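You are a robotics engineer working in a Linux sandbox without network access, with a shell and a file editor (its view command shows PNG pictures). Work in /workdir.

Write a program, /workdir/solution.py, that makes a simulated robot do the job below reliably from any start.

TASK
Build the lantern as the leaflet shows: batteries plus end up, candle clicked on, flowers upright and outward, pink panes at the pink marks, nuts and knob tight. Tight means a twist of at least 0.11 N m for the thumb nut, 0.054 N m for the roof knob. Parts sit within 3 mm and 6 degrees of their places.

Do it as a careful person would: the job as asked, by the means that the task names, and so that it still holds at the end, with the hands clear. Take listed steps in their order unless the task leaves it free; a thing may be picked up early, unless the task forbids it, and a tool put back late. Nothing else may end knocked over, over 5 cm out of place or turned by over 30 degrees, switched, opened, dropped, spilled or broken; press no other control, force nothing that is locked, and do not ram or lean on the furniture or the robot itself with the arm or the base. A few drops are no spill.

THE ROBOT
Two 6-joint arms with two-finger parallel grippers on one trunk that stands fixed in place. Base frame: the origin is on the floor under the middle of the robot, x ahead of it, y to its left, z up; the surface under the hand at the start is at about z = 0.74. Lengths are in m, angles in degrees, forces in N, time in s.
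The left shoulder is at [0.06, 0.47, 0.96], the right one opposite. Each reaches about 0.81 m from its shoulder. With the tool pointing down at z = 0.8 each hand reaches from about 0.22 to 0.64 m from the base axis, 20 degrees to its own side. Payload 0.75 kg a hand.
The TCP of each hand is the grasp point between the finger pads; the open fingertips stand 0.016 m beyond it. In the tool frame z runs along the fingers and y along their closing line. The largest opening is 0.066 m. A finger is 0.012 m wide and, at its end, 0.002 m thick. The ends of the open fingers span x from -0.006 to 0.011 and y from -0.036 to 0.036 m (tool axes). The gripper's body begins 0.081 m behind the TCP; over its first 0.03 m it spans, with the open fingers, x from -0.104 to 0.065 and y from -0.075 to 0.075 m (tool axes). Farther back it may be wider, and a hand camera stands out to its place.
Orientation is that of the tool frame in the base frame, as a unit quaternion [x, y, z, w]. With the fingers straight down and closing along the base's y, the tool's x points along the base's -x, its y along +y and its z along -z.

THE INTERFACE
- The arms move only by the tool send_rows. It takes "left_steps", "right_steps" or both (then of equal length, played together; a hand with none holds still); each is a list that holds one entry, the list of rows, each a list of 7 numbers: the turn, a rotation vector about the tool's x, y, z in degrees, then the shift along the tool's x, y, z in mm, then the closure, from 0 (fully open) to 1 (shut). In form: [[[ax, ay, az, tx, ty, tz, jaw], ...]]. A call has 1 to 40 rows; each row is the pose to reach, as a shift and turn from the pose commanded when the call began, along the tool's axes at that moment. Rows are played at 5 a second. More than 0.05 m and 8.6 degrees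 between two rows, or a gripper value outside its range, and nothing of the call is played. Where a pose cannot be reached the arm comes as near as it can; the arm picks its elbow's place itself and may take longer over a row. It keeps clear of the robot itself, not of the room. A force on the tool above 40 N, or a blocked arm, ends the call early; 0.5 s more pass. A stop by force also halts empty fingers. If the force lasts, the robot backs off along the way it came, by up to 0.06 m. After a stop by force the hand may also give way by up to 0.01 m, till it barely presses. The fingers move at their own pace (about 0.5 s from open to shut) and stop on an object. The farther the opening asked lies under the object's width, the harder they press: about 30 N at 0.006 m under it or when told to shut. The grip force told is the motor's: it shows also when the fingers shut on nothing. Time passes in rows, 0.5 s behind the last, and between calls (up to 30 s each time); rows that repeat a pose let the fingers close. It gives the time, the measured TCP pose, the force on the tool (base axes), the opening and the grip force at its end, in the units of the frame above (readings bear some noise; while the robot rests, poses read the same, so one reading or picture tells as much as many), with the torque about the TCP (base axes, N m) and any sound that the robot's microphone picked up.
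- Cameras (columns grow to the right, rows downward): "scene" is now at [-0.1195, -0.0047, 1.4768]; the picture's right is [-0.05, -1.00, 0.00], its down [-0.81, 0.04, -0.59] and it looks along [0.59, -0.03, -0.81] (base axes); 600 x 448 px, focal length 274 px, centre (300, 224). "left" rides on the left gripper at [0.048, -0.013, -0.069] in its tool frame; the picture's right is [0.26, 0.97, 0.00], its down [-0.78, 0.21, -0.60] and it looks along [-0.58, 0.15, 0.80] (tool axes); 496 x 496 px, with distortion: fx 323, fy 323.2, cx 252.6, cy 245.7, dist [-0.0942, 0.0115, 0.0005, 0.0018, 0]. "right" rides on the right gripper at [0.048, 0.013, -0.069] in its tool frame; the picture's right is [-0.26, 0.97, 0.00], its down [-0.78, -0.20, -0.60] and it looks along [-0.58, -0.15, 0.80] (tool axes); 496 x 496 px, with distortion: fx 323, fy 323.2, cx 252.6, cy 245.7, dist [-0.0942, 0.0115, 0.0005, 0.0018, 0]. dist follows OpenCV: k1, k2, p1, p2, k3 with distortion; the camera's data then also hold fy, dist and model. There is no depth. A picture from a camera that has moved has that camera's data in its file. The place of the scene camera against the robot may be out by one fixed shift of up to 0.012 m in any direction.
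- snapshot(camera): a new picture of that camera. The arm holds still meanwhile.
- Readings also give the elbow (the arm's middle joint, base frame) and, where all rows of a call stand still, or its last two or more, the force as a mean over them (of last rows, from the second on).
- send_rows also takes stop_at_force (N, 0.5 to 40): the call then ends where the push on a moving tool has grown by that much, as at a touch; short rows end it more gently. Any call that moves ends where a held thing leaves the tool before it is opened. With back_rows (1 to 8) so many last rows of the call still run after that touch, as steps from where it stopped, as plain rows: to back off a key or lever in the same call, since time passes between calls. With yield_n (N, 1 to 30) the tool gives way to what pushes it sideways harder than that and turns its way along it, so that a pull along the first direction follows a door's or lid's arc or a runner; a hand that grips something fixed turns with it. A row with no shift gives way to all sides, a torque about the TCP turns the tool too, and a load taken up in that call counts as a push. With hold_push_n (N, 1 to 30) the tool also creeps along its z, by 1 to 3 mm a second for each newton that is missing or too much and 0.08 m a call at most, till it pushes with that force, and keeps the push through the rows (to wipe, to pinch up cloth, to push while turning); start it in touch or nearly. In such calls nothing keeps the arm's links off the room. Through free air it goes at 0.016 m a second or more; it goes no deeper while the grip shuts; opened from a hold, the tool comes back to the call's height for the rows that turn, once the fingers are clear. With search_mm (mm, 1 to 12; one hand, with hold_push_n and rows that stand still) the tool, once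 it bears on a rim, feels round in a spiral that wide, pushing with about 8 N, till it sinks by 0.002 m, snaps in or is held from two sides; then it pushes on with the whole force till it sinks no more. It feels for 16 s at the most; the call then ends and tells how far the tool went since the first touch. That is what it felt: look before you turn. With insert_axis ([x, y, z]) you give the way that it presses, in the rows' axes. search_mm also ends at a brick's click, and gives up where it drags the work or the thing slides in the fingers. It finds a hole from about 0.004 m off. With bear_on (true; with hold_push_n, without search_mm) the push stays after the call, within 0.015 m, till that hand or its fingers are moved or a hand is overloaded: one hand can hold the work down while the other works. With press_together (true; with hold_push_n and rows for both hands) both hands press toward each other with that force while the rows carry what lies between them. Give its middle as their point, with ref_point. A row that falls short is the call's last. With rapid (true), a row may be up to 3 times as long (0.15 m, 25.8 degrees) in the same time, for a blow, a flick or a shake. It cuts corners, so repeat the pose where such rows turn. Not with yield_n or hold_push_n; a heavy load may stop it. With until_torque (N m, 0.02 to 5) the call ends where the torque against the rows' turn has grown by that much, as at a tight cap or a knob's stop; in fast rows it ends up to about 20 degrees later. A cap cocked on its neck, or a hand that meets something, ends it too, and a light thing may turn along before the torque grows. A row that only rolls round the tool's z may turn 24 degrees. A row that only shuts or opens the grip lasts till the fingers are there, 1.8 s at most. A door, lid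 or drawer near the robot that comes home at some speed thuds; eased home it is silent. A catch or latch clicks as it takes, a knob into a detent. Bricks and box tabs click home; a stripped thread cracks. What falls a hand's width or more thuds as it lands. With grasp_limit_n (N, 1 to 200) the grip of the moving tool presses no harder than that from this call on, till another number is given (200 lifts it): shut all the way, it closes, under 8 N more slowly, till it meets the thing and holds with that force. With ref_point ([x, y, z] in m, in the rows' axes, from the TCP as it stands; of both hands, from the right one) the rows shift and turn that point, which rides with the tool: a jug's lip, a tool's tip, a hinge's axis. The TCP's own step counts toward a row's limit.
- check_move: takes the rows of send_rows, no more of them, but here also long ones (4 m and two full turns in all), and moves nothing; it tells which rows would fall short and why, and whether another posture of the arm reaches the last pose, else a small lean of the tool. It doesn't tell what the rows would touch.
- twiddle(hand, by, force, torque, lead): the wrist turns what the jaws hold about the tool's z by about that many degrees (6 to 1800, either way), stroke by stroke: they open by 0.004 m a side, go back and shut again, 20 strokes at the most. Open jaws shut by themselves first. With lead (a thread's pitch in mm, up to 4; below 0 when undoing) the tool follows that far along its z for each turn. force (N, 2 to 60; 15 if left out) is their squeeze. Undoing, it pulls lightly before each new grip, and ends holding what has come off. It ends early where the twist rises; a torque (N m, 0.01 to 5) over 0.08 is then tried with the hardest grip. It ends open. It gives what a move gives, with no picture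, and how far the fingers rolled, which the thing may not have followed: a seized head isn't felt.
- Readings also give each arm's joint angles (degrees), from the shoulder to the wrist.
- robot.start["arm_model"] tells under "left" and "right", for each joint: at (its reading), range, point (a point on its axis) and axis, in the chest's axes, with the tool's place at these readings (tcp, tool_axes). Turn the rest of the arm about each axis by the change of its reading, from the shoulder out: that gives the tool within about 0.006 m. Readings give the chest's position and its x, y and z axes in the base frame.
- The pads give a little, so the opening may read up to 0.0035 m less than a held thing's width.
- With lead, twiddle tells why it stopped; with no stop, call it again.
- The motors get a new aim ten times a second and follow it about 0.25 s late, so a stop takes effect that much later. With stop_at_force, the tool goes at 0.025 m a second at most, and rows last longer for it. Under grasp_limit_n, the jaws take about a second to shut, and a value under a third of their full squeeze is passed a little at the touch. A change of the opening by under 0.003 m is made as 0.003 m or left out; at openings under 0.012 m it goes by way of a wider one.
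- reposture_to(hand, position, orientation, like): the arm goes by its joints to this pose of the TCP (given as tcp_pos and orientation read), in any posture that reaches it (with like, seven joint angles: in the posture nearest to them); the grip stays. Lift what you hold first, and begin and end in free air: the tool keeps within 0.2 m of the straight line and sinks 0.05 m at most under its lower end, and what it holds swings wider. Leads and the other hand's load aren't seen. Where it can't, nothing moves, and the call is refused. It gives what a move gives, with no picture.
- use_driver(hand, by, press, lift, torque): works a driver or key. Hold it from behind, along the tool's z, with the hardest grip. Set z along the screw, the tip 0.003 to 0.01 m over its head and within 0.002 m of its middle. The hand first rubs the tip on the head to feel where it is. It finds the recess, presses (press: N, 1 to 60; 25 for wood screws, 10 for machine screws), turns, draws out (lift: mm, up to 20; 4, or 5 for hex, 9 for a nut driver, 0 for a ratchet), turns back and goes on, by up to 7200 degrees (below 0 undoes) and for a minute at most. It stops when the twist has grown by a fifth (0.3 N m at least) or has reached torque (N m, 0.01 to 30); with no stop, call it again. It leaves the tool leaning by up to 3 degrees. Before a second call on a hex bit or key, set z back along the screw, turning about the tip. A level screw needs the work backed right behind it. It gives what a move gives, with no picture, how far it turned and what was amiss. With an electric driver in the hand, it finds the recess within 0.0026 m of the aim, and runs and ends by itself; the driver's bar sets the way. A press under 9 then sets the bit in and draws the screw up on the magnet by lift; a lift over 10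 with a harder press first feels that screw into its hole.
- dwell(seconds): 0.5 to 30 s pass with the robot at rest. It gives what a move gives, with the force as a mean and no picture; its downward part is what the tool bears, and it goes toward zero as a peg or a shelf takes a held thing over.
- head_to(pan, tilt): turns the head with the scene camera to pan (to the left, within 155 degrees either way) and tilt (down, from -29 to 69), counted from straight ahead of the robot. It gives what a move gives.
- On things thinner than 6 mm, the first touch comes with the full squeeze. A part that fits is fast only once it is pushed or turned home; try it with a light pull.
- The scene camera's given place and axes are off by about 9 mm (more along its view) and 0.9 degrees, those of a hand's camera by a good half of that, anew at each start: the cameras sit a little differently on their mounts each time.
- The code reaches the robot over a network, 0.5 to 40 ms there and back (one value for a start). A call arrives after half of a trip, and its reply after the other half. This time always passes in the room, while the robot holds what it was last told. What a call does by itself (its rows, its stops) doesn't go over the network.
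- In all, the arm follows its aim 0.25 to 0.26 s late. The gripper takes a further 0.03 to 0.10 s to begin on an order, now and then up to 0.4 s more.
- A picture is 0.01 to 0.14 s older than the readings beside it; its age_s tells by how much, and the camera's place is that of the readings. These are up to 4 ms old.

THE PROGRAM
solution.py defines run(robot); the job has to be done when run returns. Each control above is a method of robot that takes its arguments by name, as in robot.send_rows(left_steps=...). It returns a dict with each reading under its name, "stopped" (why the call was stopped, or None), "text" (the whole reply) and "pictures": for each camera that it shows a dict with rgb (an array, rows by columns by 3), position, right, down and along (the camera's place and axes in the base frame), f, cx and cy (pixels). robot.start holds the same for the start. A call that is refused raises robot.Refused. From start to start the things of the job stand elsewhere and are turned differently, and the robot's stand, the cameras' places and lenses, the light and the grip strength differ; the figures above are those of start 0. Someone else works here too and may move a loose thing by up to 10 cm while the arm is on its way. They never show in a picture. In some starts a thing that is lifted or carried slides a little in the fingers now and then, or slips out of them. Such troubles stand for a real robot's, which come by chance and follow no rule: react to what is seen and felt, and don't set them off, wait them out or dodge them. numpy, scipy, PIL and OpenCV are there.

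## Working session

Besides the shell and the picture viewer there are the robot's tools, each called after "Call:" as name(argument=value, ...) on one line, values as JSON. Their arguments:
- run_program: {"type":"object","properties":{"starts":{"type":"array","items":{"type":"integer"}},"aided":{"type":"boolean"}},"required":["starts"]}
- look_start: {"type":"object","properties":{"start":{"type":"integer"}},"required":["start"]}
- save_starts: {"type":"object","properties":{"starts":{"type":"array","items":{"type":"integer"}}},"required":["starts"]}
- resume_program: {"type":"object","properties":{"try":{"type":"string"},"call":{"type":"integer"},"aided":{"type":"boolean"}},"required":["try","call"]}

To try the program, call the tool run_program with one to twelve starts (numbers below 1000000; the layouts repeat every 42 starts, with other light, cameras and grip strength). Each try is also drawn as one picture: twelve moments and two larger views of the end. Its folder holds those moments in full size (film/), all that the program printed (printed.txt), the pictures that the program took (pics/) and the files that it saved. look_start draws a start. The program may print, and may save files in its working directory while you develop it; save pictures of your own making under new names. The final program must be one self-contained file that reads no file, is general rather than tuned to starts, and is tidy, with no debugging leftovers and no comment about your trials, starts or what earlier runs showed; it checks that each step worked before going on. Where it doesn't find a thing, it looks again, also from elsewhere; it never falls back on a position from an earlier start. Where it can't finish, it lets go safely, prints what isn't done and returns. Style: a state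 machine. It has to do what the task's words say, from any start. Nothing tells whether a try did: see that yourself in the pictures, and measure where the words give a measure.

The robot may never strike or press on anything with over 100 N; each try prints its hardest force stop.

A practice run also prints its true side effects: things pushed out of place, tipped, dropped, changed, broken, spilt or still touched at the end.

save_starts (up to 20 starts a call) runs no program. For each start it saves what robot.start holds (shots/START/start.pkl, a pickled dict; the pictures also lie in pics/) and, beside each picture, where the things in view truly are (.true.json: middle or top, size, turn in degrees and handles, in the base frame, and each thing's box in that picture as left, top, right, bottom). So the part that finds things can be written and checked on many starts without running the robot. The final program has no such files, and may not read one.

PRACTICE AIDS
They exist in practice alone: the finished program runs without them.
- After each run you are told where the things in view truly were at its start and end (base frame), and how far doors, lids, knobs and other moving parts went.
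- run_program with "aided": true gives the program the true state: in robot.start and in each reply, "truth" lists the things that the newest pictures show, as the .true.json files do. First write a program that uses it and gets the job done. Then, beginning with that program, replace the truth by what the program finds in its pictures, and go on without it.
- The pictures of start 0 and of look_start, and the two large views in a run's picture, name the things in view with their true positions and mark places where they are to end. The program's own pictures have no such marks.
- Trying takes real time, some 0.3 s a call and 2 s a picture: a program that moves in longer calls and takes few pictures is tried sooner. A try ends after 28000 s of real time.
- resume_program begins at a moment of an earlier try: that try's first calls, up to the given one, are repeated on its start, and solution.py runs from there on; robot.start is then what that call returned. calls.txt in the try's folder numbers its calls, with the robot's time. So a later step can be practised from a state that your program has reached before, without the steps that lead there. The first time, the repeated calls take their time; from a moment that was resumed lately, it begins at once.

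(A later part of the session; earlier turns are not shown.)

```bash
cd /workdir; python3 -c "
import json,glob
for s in range(48):
    th={}
    for c in ['scene','left','right']:
        d=json.load(open(f'shots/{s}/pics/000_{c}.true.json'))
        for t in d['things']:
            th[(t['name'],tuple(t['centre']))]=t
    def f(n): return ' '.join('(%.2f %.2f %d t%d)'%(t['centre'][0],t['centre'][1],round((t['centre'][2]-0.74)*1000),t['tilt']) for k,t in th.items() if k[0]==n)
    tf=[t for k,t in th.items() if k[0]=='top frame'][0]
    print(s,'F',tf['centre'][:2],tf['yaw'],'H',f('battery holder'),'C',f('candle'),'B',f('battery'),'R',f('lantern roof'),'N',f('thumb nut'),set(k[0] for k in th)-{'battery holder','candle','battery','lantern roof','thumb nut','top frame','corner post','pink flower pane','blue flower pane'} or '')
"
```

```text
0 F [0.39, 0.3] -90.0 H (0.65 -0.26 23 t0) C (0.39 -0.30 38 t90) B  R (0.39 0.15 38 t0) N (0.28 -0.05 17 t0) (0.28 -0.15 17 t0) (0.25 -0.20 6 t0) (0.31 -0.31 17 t0) 
1 F [0.39, 0.3] -90.0 H (0.26 -0.10 25 t12) C (0.43 -0.24 38 t90) B (0.29 -0.04 36 t0) R (0.31 0.14 38 t0) N (0.39 -0.11 17 t0) (0.34 -0.16 17 t0) (0.29 -0.26 17 t0) 
2 F [0.39, 0.3] -90.0 H (0.30 -0.34 34 t0) C (0.42 -0.29 38 t90) B (0.25 -0.27 7 t90) (0.58 0.19 36 t0) R (0.33 0.15 38 t0) N (0.25 -0.14 6 t0) (0.27 -0.20 9 t32) 
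3 F [0.44, 0.25] -90.0 H (0.44 -0.18 34 t0) C (0.46 -0.29 53 t0) B (0.41 -0.35 36 t0) (0.38 -0.21 36 t0) R (0.37 0.05 38 t0) N (0.32 -0.18 12 t90) (0.30 -0.27 6 t0) 
4 F [0.39, 0.3] -90.0 H (0.41 -0.15 34 t0) C (0.41 -0.24 53 t0) B (0.60 -0.13 25 t0) (0.41 -0.34 36 t0) R (0.31 0.16 38 t0) N (0.33 -0.09 17 t0) (0.26 -0.21 6 t0) 
5 F [0.39, 0.3] -90.0 H (0.40 -0.41 29 t18) C (0.42 -0.24 38 t90) B (0.42 0.18 36 t0) (0.29 -0.03 36 t0) R (0.34 0.13 38 t0) N (0.36 -0.09 17 t0) (0.25 -0.10 6 t0) 
6 F [0.39, 0.3] -90.0 H (0.41 -0.15 34 t0) C (0.44 -0.28 38 t90) B (0.51 0.20 36 t0) R (0.33 0.15 38 t0) N (0.28 -0.12 17 t0) (0.29 -0.19 17 t0) (0.29 -0.27 17 t0) 
7 F [0.39, 0.3] -90.0 H (0.42 -0.17 34 t0) C (0.41 -0.24 53 t0) B (0.50 0.20 36 t0) (0.26 -0.29 25 t0) R (0.39 0.15 38 t0) N (0.25 -0.11 6 t0) (0.28 -0.20 17 t0) 
8 F [0.44, 0.25] -90.0 H (0.35 0.13 34 t0) C (0.46 -0.28 38 t90) B (0.39 -0.12 36 t0) (0.30 -0.18 25 t0) R (0.58 0.38 30 t4) N (0.30 -0.07 6 t0) (0.31 -0.24 6 t0) 
9 F [0.44, 0.3] -90.0 H (0.46 -0.15 34 t0) C (0.46 -0.24 53 t0) B (0.33 -0.13 36 t0) (0.67 -0.13 7 t90) R (0.39 0.15 38 t0) N (0.39 -0.07 17 t0) (0.31 -0.22 11 t90) 
10 F [0.39, 0.3] -90.0 H (0.28 -0.37 34 t0) C (0.45 -0.26 38 t90) B (0.24 -0.23 7 t90) (0.24 0.09 25 t0) R (0.29 0.16 38 t0) N (0.28 -0.13 17 t0) (0.29 -0.19 17 t0) 
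11 F [0.39, 0.3] -90.0 H (0.28 -0.12 34 t0) C (0.41 -0.24 53 t0) B (0.24 -0.02 25 t0) (0.29 0.18 36 t0) R (0.39 0.15 38 t0) N (0.35 -0.11 17 t0) (0.29 -0.20 17 t0) 
12 F [0.39, 0.3] -90.0 H (0.36 -0.41 30 t22) C (0.41 -0.24 53 t0) B (0.58 0.14 36 t0) (0.62 -0.11 7 t90) R (0.31 0.11 38 t0) N (0.32 -0.12 17 t0) (0.33 -0.20 17 t0) 
13 F [0.39, 0.3] -90.0 H (0.26 0.05 30 t25) C (0.39 -0.21 38 t90) B (0.26 -0.18 25 t0) (0.60 -0.12 25 t0) R (0.30 0.16 38 t0) N (0.34 -0.08 17 t0) (0.33 -0.19 17 t0) 
14 F [0.44, 0.25] -90.0 H (0.46 -0.20 34 t0) C (0.43 -0.32 38 t90) B (0.38 -0.14 36 t0) (0.34 -0.10 36 t0) R (0.47 0.09 38 t0) N (0.39 -0.19 17 t0) (0.33 -0.21 17 t0) 
15 F [0.39, 0.3] -90.0 H (0.39 -0.42 23 t0) C (0.41 -0.25 38 t90) B (0.49 0.22 36 t0) (0.29 -0.02 36 t0) R (0.31 0.15 38 t0) N (0.32 -0.11 17 t0) (0.32 -0.18 17 t0) 
16 F [0.39, 0.3] -90.0 H (0.37 -0.13 34 t0) C (0.41 -0.24 53 t0) B (0.27 -0.13 25 t0) (0.26 -0.09 25 t0) R (0.46 0.15 38 t0) N (0.26 0.08 6 t0) (0.35 -0.19 17 t0) 
17 F [0.44, 0.25] -90.0 H (0.44 -0.24 34 t0) C (0.45 -0.35 38 t90) B (0.51 0.11 36 t0) (0.40 0.15 36 t0) R (0.36 0.07 38 t0) N (0.41 -0.13 17 t0) (0.33 -0.27 17 t0) 
18 F [0.44, 0.25] -90.0 H (0.31 0.04 29 t24) C (0.38 -0.29 38 t90) B (0.34 0.11 36 t0) (0.49 -0.17 36 t0) R (0.43 0.10 38 t0) N (0.35 -0.13 17 t0) (0.30 -0.18 6 t0) 
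19 F [0.44, 0.25] -90.0 H (0.30 -0.11 25 t11) C (0.46 -0.29 53 t0) B (0.30 -0.34 25 t0) R (0.34 0.04 38 t0) N (0.30 -0.21 6 t0) (0.36 -0.25 17 t0) (0.33 -0.30 17 t0) 
20 F [0.39, 0.3] -90.0 H (0.29 -0.37 34 t0) C (0.41 -0.24 53 t0) B (0.32 -0.25 36 t0) (0.29 -0.00 36 t0) R (0.29 0.15 38 t0) N (0.29 -0.15 17 t0) (0.28 -0.20 17 t0) 
21 F [0.39, 0.3] -90.0 H (0.25 -0.01 28 t18) C (0.41 -0.24 53 t0) B (0.25 0.12 25 t0) (0.25 -0.12 25 t0) R (0.39 0.15 38 t0) N (0.29 -0.07 17 t0) (0.30 -0.17 17 t0) 
22 F [0.39, 0.3] -90.0 H (0.41 -0.15 34 t0) C (0.40 -0.25 38 t90) B (0.30 -0.15 36 t0) (0.31 0.09 36 t0) R (0.41 0.15 38 t0) N (0.35 -0.09 17 t0) (0.28 -0.19 17 t0) 
23 F [0.34, 0.3] -90.0 H (0.35 -0.15 34 t0) C (0.37 -0.29 38 t90) B (0.56 0.21 25 t0) R (0.59 0.31 30 t4) N (0.25 -0.11 17 t0) (0.23 -0.26 17 t0) (0.24 -0.31 17 t0) 
24 F [0.39, 0.2] -90.0 H (0.45 0.09 34 t0) C (0.36 -0.37 38 t90) B (0.30 0.17 36 t0) R (0.30 -0.00 38 t0) N (0.31 -0.19 17 t0) (0.24 -0.28 6 t0) (0.26 -0.36 6 t0) 
25 F [0.39, 0.3] -90.0 H (0.62 -0.31 25 t11) C (0.41 -0.24 53 t0) B (0.59 0.20 36 t0) (0.51 0.23 36 t0) R (0.28 0.14 38 t0) N (0.29 -0.15 17 t0) (0.25 -0.24 6 t0) 
26 F [0.39, 0.2] -90.0 H (0.39 0.07 34 t0) C (0.44 -0.34 38 t90) B (0.29 0.14 36 t0) (0.31 -0.36 36 t0) R (0.65 0.21 27 t0) N (0.28 -0.16 17 t0) (0.35 -0.27 17 t0) 
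27 F [0.39, 0.25] -90.0 H (0.25 -0.10 25 t12) C (0.40 -0.28 38 t90) B (0.28 0.20 36 t0) (0.27 -0.20 25 t0) R (0.44 0.11 38 t0) N (0.35 -0.17 17 t0) (0.28 -0.27 17 t0) 
28 F [0.39, 0.3] -90.0 H (0.26 -0.06 30 t38) C (0.41 -0.27 38 t90) B (0.46 -0.18 36 t0) (0.48 0.20 36 t0) R (0.32 0.13 38 t0) N (0.34 -0.07 17 t0) (0.28 -0.15 17 t0) 
29 F [0.39, 0.3] -90.0 H (0.42 -0.12 34 t0) C (0.41 -0.22 38 t90) B (0.28 0.22 36 t0) R (0.30 0.10 38 t0) N (0.28 -0.11 17 t0) (0.25 -0.15 6 t0) (0.25 -0.21 6 t0) 
30 F [0.39, 0.3] -90.0 H (0.32 -0.39 34 t0) C (0.41 -0.24 53 t0) B (0.60 0.17 25 t0) (0.53 -0.28 36 t0) R (0.29 0.12 38 t0) N (0.39 -0.13 17 t0) (0.34 -0.20 17 t0) 
31 F [0.34, 0.25] -90.0 H (0.35 -0.20 34 t0) C (0.37 -0.27 38 t90) B (0.30 -0.12 36 t0) (0.45 0.11 36 t0) R (0.29 0.10 38 t0) N (0.23 -0.13 17 t0) (0.28 -0.24 17 t0) 
32 F [0.44, 0.25] -90.0 H (0.52 -0.48 23 t0) C (0.46 -0.29 53 t0) B (0.34 0.23 36 t0) (0.41 -0.36 36 t0) R (0.34 0.08 38 t0) N (0.37 -0.14 17 t0) (0.29 -0.22 6 t0) 
33 F [0.39, 0.25] -90.0 H (0.65 -0.38 23 t0) C (0.43 -0.31 38 t90) B (0.26 0.07 25 t0) (0.62 -0.13 7 t90) R (0.45 0.11 38 t0) N (0.33 -0.14 17 t0) (0.27 -0.25 9 t33) 
34 F [0.44, 0.25] -90.0 H (0.53 -0.47 23 t0) C (0.46 -0.29 53 t0) B (0.55 0.09 36 t0) (0.30 0.07 7 t90) R (0.46 0.10 38 t0) N (0.42 -0.20 17 t0) (0.29 -0.27 6 t0) 
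35 F [0.44, 0.3] -90.0 H (0.30 -0.05 24 t10) C (0.46 -0.27 38 t90) B (0.29 -0.26 25 t0) (0.36 0.06 36 t0) R (0.38 0.15 38 t0) N (0.43 -0.10 17 t0) (0.32 -0.23 9 t30) 
36 F [0.44, 0.25] -90.0 H (0.37 -0.21 34 t0) C (0.46 -0.29 53 t0) B (0.29 -0.17 25 t0) (0.40 0.08 36 t0) R (0.60 0.37 33 t11) N (0.38 -0.12 17 t0) (0.30 -0.23 6 t0) 
37 F [0.34, 0.25] -90.0 H (0.57 -0.36 23 t0) C (0.35 -0.29 53 t0) B (0.40 -0.19 36 t0) (0.21 -0.28 25 t0) R (0.58 0.31 30 t4) N (0.27 -0.13 17 t0) (0.28 -0.18 17 t0) 
38 F [0.44, 0.3] -90.0 H (0.36 -0.08 34 t0) C (0.46 -0.24 53 t0) B (0.66 0.07 25 t0) (0.51 0.14 36 t0) R (0.35 0.16 38 t0) N (0.31 -0.14 6 t0) (0.40 -0.20 17 t0) 
39 F [0.39, 0.3] -90.0 H (0.40 -0.17 34 t0) C (0.41 -0.24 53 t0) B (0.61 0.10 25 t0) (0.32 -0.28 36 t0) R (0.31 0.14 38 t0) N (0.33 -0.07 17 t0) (0.27 -0.15 11 t52) 
40 F [0.44, 0.3] -90.0 H (0.68 -0.32 23 t0) C (0.46 -0.24 53 t0) B (0.54 0.20 36 t0) (0.41 -0.31 36 t0) R (0.34 0.14 38 t0) N (0.33 -0.14 17 t0) (0.38 -0.19 17 t0) 
41 F [0.44, 0.25] -90.0 H (0.53 -0.47 28 t17) C (0.41 -0.29 38 t90) B (0.55 0.25 36 t0) (0.66 0.09 25 t0) R (0.47 0.10 38 t0) N (0.41 -0.13 17 t0) (0.32 -0.26 11 t52) 
42 F [0.39, 0.3] -90.0 H (0.65 -0.26 23 t0) C (0.39 -0.30 38 t90) B  R (0.39 0.15 38 t0) N (0.28 -0.05 17 t0) (0.28 -0.15 17 t0) (0.25 -0.20 6 t0) (0.31 -0.31 17 t0) 
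43 F [0.39, 0.3] -90.0 H (0.26 -0.10 25 t12) C (0.43 -0.24 38 t90) B (0.29 -0.04 36 t0) R (0.31 0.14 38 t0) N (0.39 -0.11 17 t0) (0.34 -0.16 17 t0) (0.29 -0.26 17 t0) 
44 F [0.39, 0.3] -90.0 H (0.30 -0.34 34 t0) C (0.42 -0.29 38 t90) B (0.25 -0.27 7 t90) (0.58 0.19 36 t0) R (0.33 0.15 38 t0) N (0.25 -0.14 6 t0) (0.27 -0.20 9 t32) 
45 F [0.44, 0.25] -90.0 H (0.44 -0.18 34 t0) C (0.46 -0.29 53 t0) B (0.41 -0.35 36 t0) (0.38 -0.21 36 t0) R (0.37 0.05 38 t0) N (0.32 -0.18 12 t90) (0.30 -0.27 6 t0) 
46 F [0.39, 0.3] -90.0 H (0.41 -0.15 34 t0) C (0.41 -0.24 53 t0) B (0.60 -0.13 25 t0) (0.41 -0.34 36 t0) R (0.31 0.16 38 t0) N (0.33 -0.09 17 t0) (0.26 -0.21 6 t0) 
47 F [0.39, 0.3] -90.0 H (0.40 -0.41 29 t18) C (0.42 -0.24 38 t90) B (0.42 0.18 36 t0) (0.29 -0.03 36 t0) R (0.34 0.13 38 t0) N (0.36 -0.09 17 t0) (0.25 -0.10 6 t0) 
```

```bash
mkdir -p /workdir/dev; cd /workdir; cat > dev/kin.py <<'EOF'
import numpy as np
from scipy.spatial.transform import Rotation as Rot
np.set_printoptions(precision=4, suppress=True, linewidth=200)
SH = {'left': np.array([0.06, 0.47, 0.96]), 'right': np.array([0.06, -0.47, 0.96])}
SG = {'left': np.array([-1, 1, 1, -1, 1, -1.]), 'right': np.ones(6)}
LO = np.radians([-175, -104, 2, -175, -105, -175.]); HI = np.radians([175, 70, 178, 175, 126, 175.])
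UA = np.array([0.05955, 0, 0.3]); FA = 0.3; WL = 0.1998
TOOL = np.array([[0, 0, 1.], [0, 1, 0], [-1, 0, 0]])
def rx(a): c, s = np.cos(a), np.sin(a); return np.array([[1, 0, 0], [0, c, -s], [0, s, c]])
def ry(a): c, s = np.cos(a), np.sin(a); return np.array([[c, 0, s], [0, 1, 0], [-s, 0, c]])
def rz(a): c, s = np.cos(a), np.sin(a); return np.array([[c, -s, 0], [s, c, 0], [0, 0, 1]])
def pose(p, R):
    T = np.eye(4); T[:3, :3] = R; T[:3, 3] = p; return T
def inv(T):
    return pose(-T[:3, :3].T @ T[:3, 3], T[:3, :3].T)
def qread(h, r):
    return np.radians(np.array(r[h + '_joint angles'])[[0, 1, 3, 4, 5, 6]]) * SG[h]
def tread(h, r):
    return pose(r[h + '_tcp_pos'], Rot.from_quat(r[h + '_orientation']).as_matrix())
def chain(h, q):
    R1 = rz(q[0]); R2 = R1 @ ry(q[1]); e = SH[h] + R2 @ UA
    R3 = R2 @ ry(q[2] - np.pi / 2); w = e + R3[:, 0] * FA
    R4 = R3 @ rx(q[3]); R5 = R4 @ ry(q[4]); R6 = R5 @ rx(q[5])
    T = pose(w + R6[:, 0] * WL, R6 @ TOOL)
    pts = np.array([SH[h], SH[h], e, w, w, w]); ax = np.array([[0, 0, 1.], R1[:, 1], R1[:, 1], R3[:, 0], R4[:, 1], R5[:, 0]])
    return T, pts, ax
def fk(h, q): return chain(h, q)[0]
def jac(h, q):
    T, pts, ax = chain(h, q)
    return np.vstack([np.cross(ax, T[:3, 3] - pts).T, ax.T])
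def ik(h, T, near=None):
    R6 = T[:3, :3] @ TOOL.T
    w = T[:3, 3] - R6[:, 0] * WL - SH[h]
    q1 = np.arctan2(w[1], w[0]); r = np.hypot(w[0], w[1]); d = np.hypot(r, w[2]); a = np.linalg.norm(UA)
    c = (d * d - a * a - FA * FA) / (2 * a * FA)
    if abs(c) > 1: return None
    bend = np.arccos(c); off = np.arctan2(UA[0], UA[2])
    q2 = np.arctan2(r, w[2]) - np.arctan2(FA * np.sin(bend), a + FA * c) - off
    q3 = bend + off
    M = (rz(q1) @ ry(q2 + q3 - np.pi / 2)).T @ R6
    sols = []
    for s in (1, -1):
        q5 = s * np.arccos(np.clip(M[0, 0], -1, 1))
        q4 = np.arctan2(s * M[1, 0], -s * M[2, 0]); q6 = np.arctan2(s * M[0, 1], s * M[0, 2])
        sols.append(np.array([q1, q2, q3, q4, q5, q6]))
    if near is None: return sols[0]
    sols = [near + (s - near + np.pi) % (2 * np.pi) - np.pi for s in sols]
    return min(sols, key=lambda s: np.abs(s - near).sum())
def ok(q, m=3):
    return q is not None and np.all(q > LO + np.radians(m)) and np.all(q < HI - np.radians(m)) and q[2] > np.radians(25)
def diff(A, B):
    return np.r_[(A[:3, 3] - B[:3, 3]) * 1000, Rot.from_matrix(A[:3, :3] @ B[:3, :3].T).as_rotvec(degrees=True)]
def down(yaw=0.0, pitch=0.0, roll=0.0):
    return rz(np.radians(yaw)) @ ry(-np.radians(pitch)) @ rz(np.radians(roll)) @ np.diag([-1.0, 1.0, -1.0])
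EOF
cat > dev/ex.py <<'EOF'
from kin import *
import pickle, time
LOG = []
def slim(r): return {k: v for k, v in r.items() if k not in ('pictures',)}
class Arm:
    def __init__(s, robot, h):
        s.robot, s.h = robot, h
        s.T = tread(h, robot.start); s.jaw = 0.0; s.r = robot.start; s.q = qread(h, robot.start)
    def repo(s, T):
        r = s.robot.reposture_to(hand=s.h, position=[float(x) for x in T[:3, 3]], orientation=[float(x) for x in Rot.from_matrix(T[:3, :3]).as_quat()])
        s.T = T.copy(); s.r = r; s.q = qread(s.h, r); LOG.append(('repo', s.h, T.copy(), slim(r))); return r
    def rows(s, Ts, jaws):
        Ti = inv(s.T); out = []
        for T, j in zip(Ts, jaws):
            D = Ti @ T
            out.append([float(x) for x in (*Rot.from_matrix(D[:3, :3]).as_rotvec(degrees=True), *(D[:3, 3] * 1000), j)])
        return out
    def line(s, A, B, v=0.03, w=8):
        d = B[:3, 3] - A[:3, 3]; rv = Rot.from_matrix(A[:3, :3].T @ B[:3, :3]).as_rotvec()
        n = int(max(1, np.ceil(np.linalg.norm(d) / v), np.ceil(np.degrees(np.linalg.norm(rv)) / w)))
        return [pose(A[:3, 3] + d * k / n, A[:3, :3] @ Rot.from_rotvec(rv * k / n).as_matrix()) for k in range(1, n + 1)]
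    def play(s, Ts, jaw=None, tag='go', **kw):
        jaw = s.jaw if jaw is None else jaw
        q = s.q
        for T in Ts:
            q = ik(s.h, T, q)
            if not ok(q): print('UNREACH', s.h, T[:3, 3], None if q is None else np.degrees(q)); return None
        for i in range(0, len(Ts), 40):
            c = Ts[i:i + 40]
            r = s.robot.send_rows(**{s.h + '_steps': [s.rows(c, [jaw] * len(c))]}, **kw)
            s.T = c[-1].copy()
        s.jaw = jaw; s.r = r; s.q = qread(s.h, r); LOG.append((tag, s.h, s.T.copy(), slim(r)))
        if r['stopped']: print('STOP', r['stopped'])
        return r
    def go(s, T, jaw=None, v=0.03, hold=2, **kw):
        Ts = s.line(s.T, T, v); return s.play(Ts + Ts[-1:] * hold, jaw, **kw)
    def snap(s, cam=None):
        r = s.robot.snapshot(camera=cam or s.h); p = r['pictures'][cam or s.h]
        LOG.append(('snap', cam or s.h, s.T.copy(), dict(slim(s.r), truth=r.get('truth'), pic=p))); return p
def save(): pickle.dump(LOG, open('log.pkl', 'wb'))
EOF
cat > solution.py <<'EOF'
import sys; sys.path.insert(0, '/workdir/dev')
from ex import *
def run(robot):
    A = Arm(robot, 'right'); h = 'right'
    print(robot.check_move(right_steps=[[[0,0,0,0,0,-10,0],[0,0,0,-600,0,0,0]]])['text'])
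    def show(tag):
        r = A.r; print(tag, 'err', diff(tread(h, r), A.T), 'dq', np.degrees(ik(h, tread(h, r), A.q) - ik(h, A.T, A.q)), r[h + '_ft_force'], r.get(h + '_mean force'), r[h + '_wrist_torque'], r['t'])
    T0 = pose([0.35, -0.25, 0.98], down())
    r = A.repo(T0); print(r['text']); show('repo')
    A.go(T0); show('hold')
    q0 = ik(h, T0)
    for j in range(6):
        for d in [0.2,0.4,0.6,0.8,1.0,1.2,1.4,2,1.8,1.6,1.4,1.2,1.0,0.8,0.6,0.4,0.2,0,-2,0]:
            q = q0.copy(); q[j] += np.radians(d); A.go(fk(h, q), hold=2); show(f'j{j} {d}')
    save()
EOF
```

```text
(no output)
```

Call:
run_program(starts=[4])

```text
start 4: the program ran to its end; ended at 138 s after 123 calls; force stops 0; side effects: none; picture: runs/006_start4/film.png
truly, at the start (base frame, m): battery holder middle [0.405, -0.15, 0.774], turned -90.0 degrees; battery middle [0.605, -0.13, 0.765], turned 124.0 degrees; battery middle [0.415, -0.339, 0.776], turned -174.0 degrees; corner post middle [0.545, 0.15, 0.811], turned -90.0 degrees; corner post middle [0.545, 0.21, 0.811], turned -90.0 degrees; corner post middle [0.545, 0.27, 0.811], turned -90.0 degrees; corner post middle [0.545, 0.33, 0.811], turned -90.0 degrees; pink flower pane middle [0.553, -0.18, 0.807], turned -90.0 degrees; blue flower pane middle [0.553, -0.31, 0.807], turned -90.0 degrees; pink flower pane middle [0.483, -0.18, 0.807], turned -90.0 degrees; blue flower pane middle [0.483, -0.31, 0.807], turned -90.0 degrees; top frame middle [0.39, 0.3, 0.768], turned -90.0 degrees; lantern roof middle [0.312, 0.159, 0.778], turned -95.0 degrees; candle middle [0.405, -0.245, 0.793], turned 90.0 degrees; thumb nut middle [0.326, -0.091, 0.757], turned -140.0 degrees; thumb nut middle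 [0.261, -0.213, 0.746], turned 106.0 degrees
truly, at the end (base frame, m): battery holder middle [0.405, -0.15, 0.774], turned -90.0 degrees; battery middle [0.605, -0.13, 0.765], turned 124.0 degrees; battery middle [0.415, -0.339, 0.776], turned -174.0 degrees; corner post middle [0.545, 0.15, 0.811], turned -90.0 degrees; corner post middle [0.545, 0.21, 0.811], turned -90.0 degrees; corner post middle [0.545, 0.27, 0.811], turned -90.0 degrees; corner post middle [0.545, 0.33, 0.811], turned -90.0 degrees; pink flower pane middle [0.553, -0.18, 0.807], turned -90.0 degrees; blue flower pane middle [0.553, -0.31, 0.807], turned -90.0 degrees; pink flower pane middle [0.483, -0.18, 0.807], turned -90.0 degrees; blue flower pane middle [0.483, -0.31, 0.807], turned -90.0 degrees; top frame middle [0.39, 0.3, 0.768], turned -90.0 degrees; lantern roof middle [0.312, 0.159, 0.778], turned -95.0 degrees; candle middle [0.405, -0.245, 0.793], turned 90.0 degrees; thumb nut middle [0.326, -0.091, 0.757], turned -140.0 degrees; thumb nut middle [0.261, -0.213, 0.746], turned 106.0 degrees
-1.2    -1.2    -5.7    -0.5645  0.6945  0.4833] dq [-0.0177  0.5438  0.4482 -0.0352 -0.0977 -0.4916] [-1.4, -2.3, 0.2] [-2.05, -1.3, -0.18] [0.03, -0.05, 0.02] 122.9
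j5 2 err [-1.3    -1.3    -5.7    -0.5588  0.8119  0.1667] dq [-0.0633  0.5756  0.409   0.0445  0.0002 -0.2417] [-3.5, -2.5, -1.3] [-3.59, -2.53, -1.39] [0.11, -0.14, 0.0] 124.0
j5 1.8 err [-1.3    -1.2    -6.1    -0.673   0.9273 -0.0333] dq [-0.0401  0.7085  0.3218  0.0246  0.1151 -0.0133] [-3.9, -4.0, -0.8] [-3.9, -2.91, -1.66] [0.11, -0.15, 0.03] 125.2
j5 1.6 err [-1.1    -1.2    -6.     -0.6762  0.8115 -0.2333] dq [-0.0204  0.6752  0.3431 -0.048   0.037   0.2256] [-4.2, -2.6, -2.4] [-3.98, -3.23, -1.61] [0.11, -0.14, 0.02] 126.3
j5 1.4 err [-0.8    -1.5    -5.8    -0.7936  0.6972 -0.2042] dq [ 0.0027  0.6628  0.319  -0.2161  0.0537  0.264 ] [-0.6, -2.4, -0.3] [-1.75, -1.35, -0.06] [0.02, 0.03, -0.03] 127.4
j5 1.2 err [-0.7    -1.5    -5.7    -0.7948  0.6958 -0.2896] dq [-0.0062  0.672   0.2876 -0.2173  0.0758  0.3408] [-0.3, -0.6, -0.7] [-0.35, -0.89, -0.62] [0.01, 0.06, 0.02] 128.6
j5 1.0 err [-0.7    -1.5    -5.7    -0.796   0.6944 -0.4896] dq [-0.0062  0.672   0.2876 -0.2173  0.0758  0.5408] [-0.7, -0.7, -0.9] [-0.9, -0.86, -0.4] [0.02, 0.07, -0.02] 129.7
j5 0.8 err [-1.2    -0.8    -5.5    -0.5665  0.9206 -0.2313] dq [-0.0448  0.6917  0.2232  0.11    0.1609  0.1576] [-1.3, -1.0, -0.2] [-2.21, -1.14, -1.05] [-0.04, -0.09, 0.04] 130.8
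j5 0.6 err [-0.8    -1.3    -5.5    -0.6833  0.8057 -0.3167] dq [-0.0566  0.6816  0.2357 -0.0574  0.1377  0.2752] [-0.2, -1.1, 0.1] [-0.78, -0.74, -0.35] [0.0, 0.08, 0.03] 131.9
j5 0.4 err [-0.7    -1.3    -5.4    -0.6851  0.6899 -0.5167] dq [-0.0279  0.6336  0.2757 -0.1293  0.055   0.5229] [-1.0, -0.5, -0.3] [-0.72, -0.77, -0.29] [0.04, 0.07, -0.04] 133.1
j5 0.2 err [-0.7    -1.2    -5.4    -0.6863  0.6887 -0.7167] dq [-0.0155  0.6445  0.2619 -0.129   0.0579  0.7353] [-1.2, -1.3, -0.1] [-0.53, -0.95, -0.43] [0.02, 0.04, -0.01] 134.2
j5 0 err [-0.6    -1.3    -5.6    -0.6875  0.6875  0.1146] dq [-0.0327  0.6574  0.2852 -0.1383  0.0205 -0.1107] [1.6, 0.5, 1.0] [0.42, 0.18, 0.38] [-0.05, 0.18, -0.04] 135.3
j5 -2 err [-0.6    -1.3    -5.6    -0.7013  0.7899 -0.0521] dq [-0.0612  0.7143  0.214  -0.0848  0.1248  0.0133] [-0.8, -2.1, -0.4] [-1.54, -1.24, -0.67] [0.13, -0.12, -0.01] 136.5
j5 0 err [-0.9    -1.     -5.6    -0.5729  0.8021 -0.    ] dq [-0.055   0.661   0.2808  0.0283  0.0436 -0.0625] [1.4, -0.1, 1.9] [-0.54, -0.64, 0.37] [-0.02, 0.17, -0.03] 137.6
```

```bash
cd /workdir; head -30 runs/006_start4/printed.txt | cut -c1-400; grep -E '^j[0-4]' runs/006_start4/printed.txt | python3 -c "
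import sys,re
for l in sys.stdin:
    t=l.split(' err')[0]; a=re.findall(r'\[([^\]]*)\]',l)
    e=[float(x) for x in a[0].split()]; dq=[float(x) for x in a[1].split()]
    print(t,' '.join('%5.1f'%x for x in e[:3]),'|',' '.join('%5.2f'%x for x in dq),'|',a[3])
"
```

```text
right hand would fall short: row 2 (row 2: the arm is stretched; short by 0.409 m and 0.0 degrees; no clear posture reaches the last pose from here)
t: 1.0
left_tcp_pos: [0.3924, 0.1403, 0.9685]
left_orientation: [0.002, 1.0, 0.005, -0.005]
left_ft_force: [2.6, -2.4, 1.3]
left_wrist_torque: [0.12, 0.12, -0.03]
left_finger_gap: 0.066
left_grasp_force: 0.0
left_joint angles: [44.8, 23.5, 0.0, 74.7, 0.0, 82.7, 44.5]
left_elbow: [0.184, 0.3471, 1.2109]
right_tcp_pos: [0.3501, -0.2495, 0.9715]
right_orientation: [-0.001, 1.0, -0.009, -0.009]
right_ft_force: [5.3, 3.7, 0.3]
right_wrist_torque: [-0.13, 0.06, 0.01]
right_finger_gap: 0.066
right_grasp_force: 0.0
right_joint angles: [37.3, 4.1, 0.0, 102.1, -0.1, 75.2, 37.2]
right_elbow: [0.1241, -0.4211, 1.255]
chest position: [0.0, -0.0, 0.9599]
chest axes: [[1.0, 0.0, 0.0], [0.0, 1.0, 0.0], [0.0, 0.0, 1.0]]
head pan, tilt: [-1.5, 60.4]
repo err [ 0.1     0.5    -8.5    -1.0313  1.0313  0.1146] dq [ 0.1604  1.408  -0.0887 -0.2024  0.126   0.0998] [5.3, 3.7, 0.3] None [-0.13, 0.06, 0.01] 1.0
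hold err [-0.7    -0.2    -8.5    -0.9167  1.1459  0.2292] dq [ 0.0631  1.2309  0.1382 -0.0404  0.0977 -0.1553] [5.3, 4.6, 1.7] [5.24, 4.58, 0.78] [-0.13, 0.06, -0.03] 2.1
j0 0.2 err [-0.2303 -1.5109 -9.     -0.9187  1.1442  0.0292] dq [-0.1458  1.1816  0.3008 -0.0407 -0.0155 -0.1641] [5.8, 3.6, 0.2] [5.8, 3.85, 0.93] [-0.12, 0.11, -0.01] 3.2
j0 0.4 err [ 0.4429 -2.5192 -9.     -0.9207  1.1426 -0.2854] dq [-0.3372  1.1673  0.3191 -0.0389 -0.0195 -0.0413] [4.3, 3.3, 0.5] [4.39, 3.0, -0.24] [-0.07, 0.04, 0.01] 4.3
j0 0.6 err [ 0.4197 -2.3248 -9.1    -0.9227  1.141  -0.1416] dq [-0.3107  1.1891  0.3111 -0.0375 -0.0333 -0.159 ] [3.8, 3.0, -1.2] [3.59, 2.05, -0.69] [0.0, -0.11, -0.01] 5.5
j0 0.8 err [-0.3001 -1.6276 -8.7    -0.9246  1.1394 -0.1125] dq [-0.1569  1.1412  0.2928 -0.0311  0.0331 -0.036 ] [1.5, 0.5, -1.2] [2.28, 1.33, -1.12] [0.09, -0.1, 0.0] 6.6
j0 1.0 err [-0.1163 -2.0277 -8.6    -0.9256  1.0232 -0.0833] dq [-0.1862  1.0596  0.3755 -0.1019 -0.0589 -0.0755] [1.6, 1.1, -0.3] [1.65, 1.18, -1.51] [0.07, -0.1, 0.04] 7.7
j0 1.2 err [-0.2291 -1.7251 -8.8    -0.9286  1.1361 -0.0541] dq [-0.1767  1.1443  0.3087 -0.0271  0.0141 -0.1152] [2.9, 2.5, -0.3] [3.13, 2.16, -0.8] [0.02, -0.12, 0.02] 8.9
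j0 1.4 err [-0.1384 -1.9197 -8.5    -0.9306  1.1345 -0.1395] dq [-0.2105  1.1188  0.2815 -0.0243  0.0668 -0.0645] [2.4, 1.5, 0.2] [2.67, 1.42, -0.51] [-0.05, 0.0, 0.03] 10.0
j0 0.2  -0.2  -1.5  -9.0 | -0.15  1.18  0.30 -0.04 -0.02 -0.16 | 5.8, 3.85, 0.93
j0 0.4   0.4  -2.5  -9.0 | -0.34  1.17  0.32 -0.04 -0.02 -0.04 | 4.39, 3.0, -0.24
j0 0.6   0.4  -2.3  -9.1 | -0.31  1.19  0.31 -0.04 -0.03 -0.16 | 3.59, 2.05, -0.69
j0 0.8  -0.3  -1.6  -8.7 | -0.16  1.14  0.29 -0.03  0.03 -0.04 | 2.28, 1.33, -1.12
j0 1.0  -0.1  -2.0  -8.6 | -0.19  1.06  0.38 -0.10 -0.06 -0.08 | 1.65, 1.18, -1.51
j0 1.2  -0.2  -1.7  -8.8 | -0.18  1.14  0.31 -0.03  0.01 -0.12 | 3.13, 2.16, -0.8
j0 1.4  -0.1  -1.9  -8.5 | -0.21  1.12  0.28 -0.02  0.07 -0.06 | 2.67, 1.42, -0.51
j0 2  -0.4  -1.9  -8.5 | -0.14  1.02  0.41 -0.09 -0.05  0.05 | 3.7, 2.42, 0.3
j0 1.8  -1.2  -0.9  -8.5 |  0.06  1.02  0.41 -0.09 -0.05 -0.06 | 1.55, 1.4, -0.09
j0 1.6  -2.0   0.1  -8.4 |  0.26  1.01  0.39 -0.09 -0.03 -0.06 | 1.44, 1.55, -0.79
j0 1.4  -1.4  -0.6  -8.5 |  0.11  1.02  0.40 -0.09 -0.05 -0.06 | 2.33, 2.15, -0.04
j0 1.2  -1.8  -0.0  -8.4 |  0.23  1.03  0.37 -0.09 -0.03 -0.04 | 0.52, 0.87, -1.1
j0 1.0  -1.8  -0.1  -8.3 |  0.21  1.01  0.37 -0.10 -0.01 -0.02 | 0.85, 1.11, -0.38
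j0 0.8  -1.6  -0.1  -8.3 |  0.19  1.04  0.34 -0.10 -0.00 -0.01 | 1.0, 1.31, -0.19
j0 0.6  -1.8  -0.1  -8.2 |  0.16  0.97  0.41 -0.01 -0.07 -0.04 | 0.98, 1.14, -0.27
j0 0.4  -1.9  -0.0  -7.8 |  0.18  0.95  0.36 -0.01  0.00  0.01 | 1.25, 1.12, -0.37
j0 0.2  -1.7  -0.3  -7.9 |  0.13  0.94  0.39 -0.01 -0.02 -0.01 | 1.55, 1.12, -0.45
j0 0  -0.8  -1.2  -7.8 | -0.06  0.97  0.33 -0.02  0.01 -0.17 | 0.88, 0.7, -0.21
j0 -2  -0.9  -1.2  -7.5 | -0.02  0.88  0.38 -0.11 -0.05 -0.16 | -0.08, 0.51, -0.83
j0 0   0.1  -2.4  -7.7 | -0.30  0.96  0.32 -0.02  0.03 -0.18 | 0.04, -0.17, -1.42
j1 0.2  -0.5  -1.6  -6.2 | -0.03  0.70  0.36 -0.25 -0.07  0.15 | 0.22, -0.88, -0.1
j1 0.4  -0.6  -1.8  -5.5 | -0.06  0.66  0.26 -0.20  0.13  0.23 | -2.7, -2.32, -0.66
j1 0.6  -0.6  -1.7  -4.2 | -0.05  0.48  0.23 -0.20  0.13  0.23 | -1.62, -1.16, 0.12
j1 0.8  -0.3  -1.3  -3.0 | -0.05  0.27  0.26 -0.18 -0.05  0.23 | -0.97, -0.84, 1.42
j1 1.0  -0.8  -1.1  -4.0 | -0.02  0.37  0.34 -0.06 -0.08  0.11 | -2.29, -1.31, -0.39
j1 1.2  -0.9  -1.2  -2.8 | -0.04  0.16  0.35 -0.06 -0.09  0.10 | -0.8, -0.38, 1.25
j1 1.4  -1.4  -1.4  -4.5 | -0.04  0.55  0.21 -0.01  0.29  0.08 | -1.86, -1.57, -0.15
j1 2  -0.6  -1.2  -2.0 | -0.10  0.08  0.30  0.01 -0.09  0.01 | -0.34, -0.27, 2.05
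j1 1.8  -0.7  -1.2  -3.4 | -0.13  0.33  0.26  0.08 -0.01 -0.04 | 0.15, -0.08, 1.36
j1 1.6  -0.9  -1.4  -4.7 | -0.08  0.52  0.30 -0.01  0.04  0.04 | -0.41, -0.36, -0.07
j1 1.4  -0.9  -1.3  -6.0 | -0.08  0.72  0.30 -0.01  0.04  0.04 | -0.94, -0.37, -0.54
j1 1.2  -0.8  -1.2  -7.4 | -0.07  0.95  0.28 -0.01  0.03  0.04 | 1.04, 1.2, 0.28
j1 1.0  -0.6  -1.2  -8.5 | -0.08  1.16  0.25 -0.01  0.05  0.04 | 0.01, -0.11, -0.91
j1 0.8  -1.2  -1.4  -9.5 | -0.09  1.38  0.16  0.03  0.36 -0.10 | -0.8, -0.64, -2.85
j1 0.6  -0.9  -1.6 -10.6 | -0.07  1.47  0.25 -0.10  0.19  0.08 | 1.16, 0.7, -1.43
j1 0.4  -0.8  -1.4 -10.5 | -0.10  1.47  0.23  0.01  0.19  0.01 | 3.47, 2.33, -0.93
j1 0.2  -0.9  -1.3 -11.5 | -0.09  1.65  0.22  0.01  0.22  0.02 | 1.76, 1.54, -2.62
j1 0  -0.9  -1.2 -10.6 | -0.06  1.47  0.26 -0.01  0.15  0.06 | 3.77, 2.98, -0.74
j1 -2  -0.6  -0.7  -9.0 | -0.08  1.19  0.28  0.07  0.05  0.02 | 3.49, 2.96, -0.35
j1 0  -1.0  -1.6  -3.2 | -0.10  0.30  0.26 -0.02  0.17  0.14 | -1.22, -1.06, 0.13
j2 0.2  -0.4  -0.8  -2.6 | -0.05  0.31  0.12 -0.02  0.10  0.18 | 1.79, 1.19, 2.36
j2 0.4  -0.4  -0.3  -3.0 |  0.00  0.27  0.25 -0.02 -0.19  0.24 | 2.3, 1.56, 2.61
j2 0.6  -0.1  -0.2  -2.2 | -0.04  0.32  0.04  0.03  0.03  0.18 | 0.27, 0.13, 1.02
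j2 0.8  -0.3  -0.6  -2.6 | -0.05  0.34  0.09 -0.01  0.08  0.19 | 1.56, 0.74, 1.85
j2 1.0  -0.5  -0.9  -3.6 | -0.03  0.42  0.20 -0.06  0.01  0.22 | 2.43, 1.89, 2.24
j2 1.2  -0.8  -0.8  -4.0 |  0.07  0.32  0.40 -0.15 -0.22  0.34 | 2.5, 1.43, 1.94
j2 1.4  -1.2  -1.4  -3.1 | -0.02  0.35  0.20 -0.06  0.26  0.11 | -0.81, -0.81, 0.63
j2 2  -0.5  -0.9  -2.6 | -0.01  0.32  0.14 -0.10  0.06  0.13 | 1.33, 1.19, 2.09
j2 1.8  -1.5  -1.4  -3.8 |  0.07  0.35  0.34 -0.19  0.10  0.24 | -1.03, -0.76, 0.1
j2 1.6  -2.3  -1.9  -4.9 |  0.05  0.43  0.47 -0.12  0.19  0.31 | -3.81, -2.46, -1.36
j2 1.4  -2.7  -2.2  -5.9 |  0.04  0.40  0.70 -0.10  0.02  0.30 | -1.23, -0.7, -0.02
j2 1.2  -3.4  -2.8  -6.6 |  0.03  0.40  0.84 -0.10  0.08  0.29 | -2.87, -2.26, -1.22
j2 1.0  -2.8  -2.4  -5.9 |  0.00  0.41  0.68 -0.05  0.11  0.25 | -3.77, -3.02, -1.55
j2 0.8  -3.1  -2.5  -6.4 |  0.04  0.44  0.74 -0.12  0.13  0.31 | -3.9, -2.61, -1.84
j2 0.6  -3.4  -2.5  -6.7 |  0.06  0.44  0.80 -0.10  0.11  0.31 | -4.05, -2.77, -1.39
j2 0.4  -3.2  -2.6  -6.6 |  0.05  0.42  0.80 -0.15  0.08  0.32 | -4.15, -3.08, -1.56
j2 0.2  -3.0  -2.7  -6.5 |  0.02  0.44  0.75 -0.13  0.15  0.28 | -4.24, -3.27, -1.08
j2 0  -3.1  -2.4  -6.7 |  0.05  0.50  0.71 -0.11  0.17  0.31 | -4.04, -3.19, -1.13
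j2 -2  -3.1  -2.1  -7.1 |  0.03  0.53  0.70 -0.00  0.19  0.26 | -3.63, -2.74, -1.24
j2 0  -0.7   0.0  -4.6 |  0.06  0.49  0.30  0.01 -0.21  0.29 | 1.88, 1.49, 1.86
j3 0.2  -0.4  -0.6  -4.8 |  0.06  0.47  0.36 -0.19 -0.26  0.29 | 1.76, 1.77, 1.88
j3 0.4  -0.2  -1.3  -5.1 |  0.12  0.49  0.39 -0.49 -0.24  0.37 | 2.5, 1.9, 2.25
j3 0.6  -1.2  -0.7  -5.2 | -0.05  0.49  0.42  0.14 -0.16 -0.13 | -0.55, -0.06, -0.23
j3 0.8  -0.8  -1.3  -5.2 | -0.00  0.53  0.37 -0.15 -0.08 -0.06 | -0.09, -0.01, -0.44
j3 1.0  -0.5  -1.9  -5.2 | -0.00  0.50  0.40 -0.35 -0.08 -0.06 | -1.66, -1.41, -0.38
j3 1.2  -1.2  -1.7  -5.1 |  0.01  0.44  0.46 -0.22 -0.04 -0.02 | 0.76, 0.53, -0.18
j3 1.4  -1.2  -1.6  -5.2 | -0.00  0.43  0.48 -0.16 -0.09 -0.10 | -0.08, 0.36, -0.26
j3 2  -1.0  -1.8  -5.0 |  0.00  0.47  0.39 -0.26  0.02  0.00 | -0.52, -0.09, -0.27
j3 1.8  -1.3  -1.4  -5.0 | -0.03  0.47  0.40 -0.06  0.01 -0.03 | 0.24, 0.48, 0.58
j3 1.6  -1.2  -1.2  -5.1 | -0.03  0.50  0.38 -0.03 -0.02  0.02 | 0.99, 1.37, 0.96
j3 1.4  -1.3  -1.2  -5.1 | -0.12  0.49  0.40  0.17 -0.02 -0.07 | -1.01, -0.4, -0.36
j3 1.2  -1.3  -1.2  -5.2 | -0.14  0.47  0.45  0.20 -0.08 -0.17 | 1.92, 1.45, 1.36
j3 1.0  -0.9  -2.4  -5.2 | -0.12  0.41  0.53 -0.19 -0.09  0.01 | -0.46, -0.85, -0.69
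j3 0.8  -1.3  -1.9  -5.1 | -0.12  0.40  0.51  0.01 -0.07  0.01 | -0.6, -0.76, -1.16
j3 0.6  -1.7  -1.2  -5.1 | -0.11  0.41  0.50  0.21 -0.07  0.02 | -0.52, -0.6, -0.96
j3 0.4  -2.1  -0.7  -5.0 | -0.11  0.41  0.49  0.41 -0.05  0.02 | -0.95, -0.7, -1.08
j3 0.2  -1.9  -1.4  -5.1 | -0.04  0.52  0.37  0.07  0.22  0.01 | -1.87, -1.58, -1.41
j3 0  -1.9  -1.3  -5.1 | -0.04  0.52  0.37  0.10  0.19  0.17 | -0.37, -0.3, 0.55
j3 -2  -1.9  -0.4  -5.1 | -0.01  0.56  0.31  0.25  0.13  0.22 | 0.96, 0.55, 0.44
j3 0  -0.7  -1.5  -5.0 |  0.03  0.48  0.39 -0.28 -0.09  0.21 | 0.82, 0.55, 0.45
j4 0.2  -0.6  -1.5  -5.0 | -0.00  0.52  0.34 -0.23 -0.03  0.17 | -1.21, -0.57, -0.87
j4 0.4  -0.3  -1.4  -4.8 | -0.01  0.55  0.27 -0.25 -0.02  0.17 | 0.32, 0.6, -0.37
j4 0.6  -0.0  -1.1  -4.8 | -0.04  0.54  0.28 -0.18 -0.13  0.12 | 0.38, 0.0, -0.34
j4 0.8   0.3  -0.8  -4.9 |  0.01  0.55  0.29 -0.27 -0.28  0.20 | 1.98, 0.99, 1.02
j4 1.0  -0.7  -0.7  -5.1 |  0.01  0.47  0.43 -0.06 -0.28  0.14 | -0.46, 0.04, -0.31
j4 1.2  -0.3  -0.3  -5.2 |  0.02  0.46  0.46 -0.06 -0.50  0.15 | -0.73, -0.22, -0.09
j4 1.4  -1.8  -1.2  -5.1 |  0.02  0.52  0.37 -0.01  0.16  0.14 | -0.19, -0.01, 0.06
j4 2  -0.1  -0.1  -5.2 |  0.01  0.52  0.40 -0.01 -0.46  0.12 | 0.75, 0.36, 0.06
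j4 1.8  -0.8  -0.5  -5.2 |  0.02  0.50  0.41 -0.01 -0.26  0.13 | 0.71, 0.68, 0.28
j4 1.6  -1.9  -1.4  -5.2 |  0.01  0.48  0.45 -0.03  0.09  0.02 | -1.86, -1.79, -1.57
j4 1.4  -1.4  -1.0  -5.3 | -0.00  0.51  0.42  0.01 -0.04 -0.01 | -0.59, -0.34, 0.45
j4 1.2  -2.0  -1.5  -5.2 | -0.00  0.51  0.42  0.01  0.16 -0.01 | -0.32, -0.25, 0.53
j4 1.0  -2.4  -1.8  -5.2 | -0.00  0.53  0.39  0.01  0.37 -0.00 | -2.12, -1.31, 0.27
j4 0.8  -2.2  -1.5  -5.1 | -0.01  0.52  0.38  0.06  0.27 -0.03 | -2.27, -1.21, 0.26
j4 0.6  -1.6  -1.5  -5.1 | -0.00  0.50  0.39 -0.06  0.13  0.01 | -0.23, -0.08, 0.77
j4 0.4  -2.1  -2.0  -5.1 | -0.01  0.52  0.38 -0.06  0.34  0.00 | -1.95, -1.33, 0.29
j4 0.2  -1.6  -1.5  -5.3 | -0.02  0.56  0.35 -0.02  0.19 -0.02 | -0.8, -0.49, 0.65
j4 0  -2.1  -1.8  -5.2 | -0.02  0.58  0.30 -0.02  0.42 -0.01 | -2.37, -1.45, 0.25
j4 -2  -1.6  -1.5  -5.6 | -0.06  0.58  0.36  0.04  0.16 -0.08 | 0.44, 0.54, 1.25
j4 0   0.0  -0.4  -5.5 | -0.01  0.53  0.42 -0.07 -0.47 -0.11 | 1.4, 0.53, 0.32
```

```bash
cd /workdir; cat >> dev/ex.py <<'EOF'
def camT(h, start):
    p = start['pictures'][h]
    return inv(tread(h, start)) @ pose(p['position'], np.array([p['right'], p['down'], p['along']]).T)
def viewpose(h, X, target, dist, azim, elev, px=(250, 150), near=None, rolls=range(0, 360, 10)):
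    """camera sees target from direction (azim: heading of sight, elev: degrees below level)"""
    d = np.array([np.cos(np.radians(elev)) * np.cos(np.radians(azim)), np.cos(np.radians(elev)) * np.sin(np.radians(azim)), -np.sin(np.radians(elev))])
    v = np.array([(px[0] - 252.6) / 323, (px[1] - 245.7) / 323, 1.0]); v /= np.linalg.norm(v)
    R0 = Rot.align_vectors([d], [v])[0].as_matrix(); best = None
    for a in rolls:
        R = Rot.from_rotvec(d * np.radians(a)).as_matrix() @ R0
        T = pose(np.array(target) - d * dist, R) @ inv(X)
        q = ik(h, T)
        if not ok(q, 8) or q[4] < np.radians(15): continue
        P, pts, _ = chain(h, q)
        body = np.array([[-0.104, 0, -0.09], [0.065, 0, -0.09], [0, 0.075, -0.085], [0, -0.075, -0.085], [0, 0.036, 0.016], [0, -0.036, 0.016]]) @ T[:3, :3].T + T[:3, 3]
        if body[:, 2].min() < 0.9 or pts[3][2] < 0.95: continue
        cost = abs(q[3]) + 0.5 * abs(q[5]) + (0.3 * np.abs(q - near).sum() if near is not None else 0)
        if best is None or cost < best[0]: best = (cost, T, q)
    return best and best[1:]
def jmove(A, q1, jaw=None, hold=2, lift=0.0):
    q0 = ik(A.h, A.T, A.q); n = 2
    while True:
        Ts = [fk(A.h, q0 + (q1 - q0) * k / n) for k in range(n + 1)]
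        if all(np.linalg.norm(diff(a, b)[:3]) < 40 and np.linalg.norm(diff(a, b)[3:]) < 8 for a, b in zip(Ts, Ts[1:])): break
        n += 1
    return A.play(Ts[1:] + Ts[-1:] * hold, jaw)
def visit(A, T, q, z=1.03):
    U = A.T.copy(); U[2, 3] = max(U[2, 3], min(z, U[2, 3] + 0.06))
    if ok(ik(A.h, U, A.q)): A.go(U, hold=0)
    V = T.copy(); V[2, 3] = max(V[2, 3], min(z, V[2, 3] + 0.06))
    qv = ik(A.h, V, q)
    if ok(qv): jmove(A, qv, hold=0)
    jmove(A, q, hold=3)
EOF
cat > solution.py <<'EOF'
import sys; sys.path.insert(0, '/workdir/dev')
from ex import *
def run(robot):
    L, R = Arm(robot, 'left'), Arm(robot, 'right')
    X = {h: camT(h, robot.start) for h in ('left', 'right')}
    PL, PR = pose([0.28, 0.36, 1.08], down()), pose([0.28, -0.36, 1.08], down())
    L.repo(PL); R.repo(PR); R.snap('scene')
    n = [0]
    def look(A, name, t, dist, az, el, px=(250, 150)):
        v = viewpose(A.h, X[A.h], t, dist, az, el, px, A.q)
        if not v: print('no view', name, az, el, dist); return
        visit(A, *v); A.snap(); print(len(LOG), name, dist, az, el, np.degrees(v[1]).round(0))
    for t in ([0.77, 0.13, 0.93], [0.77, 0.04, 0.93], [0.73, 0.13, 0.86], [0.73, 0.04, 0.86], [0.71, 0.13, 0.79], [0.71, 0.04, 0.79]):
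        look(L, 'leaf', t, 0.19, -15, 35, (250, 170))
    for az, el, d in ((-60, 60, 0.26), (0, 50, 0.26), (-45, 89, 0.27), (-90, 45, 0.28), (-30, 35, 0.3)):
        look(L, 'base', [0.45, 0, 0.78], d, az, el)
    for az, el, d in ((0, 89, 0.15), (0, 60, 0.15), (-40, 40, 0.2), (30, 45, 0.2)):
        look(L, 'post', [0.545, 0.21, 0.87], d, az, el)
    for az, el, d in ((0, 89, 0.24), (0, 50, 0.26), (-70, 45, 0.27)):
        look(L, 'frame', [0.39, 0.3, 0.77], d, az, el)
    for az, el, d in ((0, 89, 0.22), (0, 50, 0.24), (-50, 35, 0.3)):
        look(L, 'roof', [0.312, 0.159, 0.78], d, az, el)
    visit(L, PL, ik('left', PL))
    for t in ([0.77, -0.05, 0.93], [0.77, -0.12, 0.93], [0.73, -0.05, 0.86], [0.73, -0.12, 0.86], [0.71, -0.05, 0.79], [0.71, -0.12, 0.79]):
        look(R, 'leaf', t, 0.19, 15, 35, (250, 170))
    for az, el, d in ((60, 60, 0.26), (0, 50, 0.26), (45, 89, 0.27), (90, 45, 0.28), (30, 35, 0.3)):
        look(R, 'base', [0.45, 0, 0.78], d, az, el)
    for az, el, d in ((0, 89, 0.2), (0, 50, 0.22), (70, 45, 0.24)):
        look(R, 'holder', [0.405, -0.17, 0.79], d, az, el)
        look(R, 'candle', [0.39, -0.30, 0.79], d, az, el)
        look(R, 'pane', [0.5, -0.245, 0.82], d, az, el)
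    visit(R, PR, ik('right', PR))
    save()
EOF
```

```text
(no output)
```

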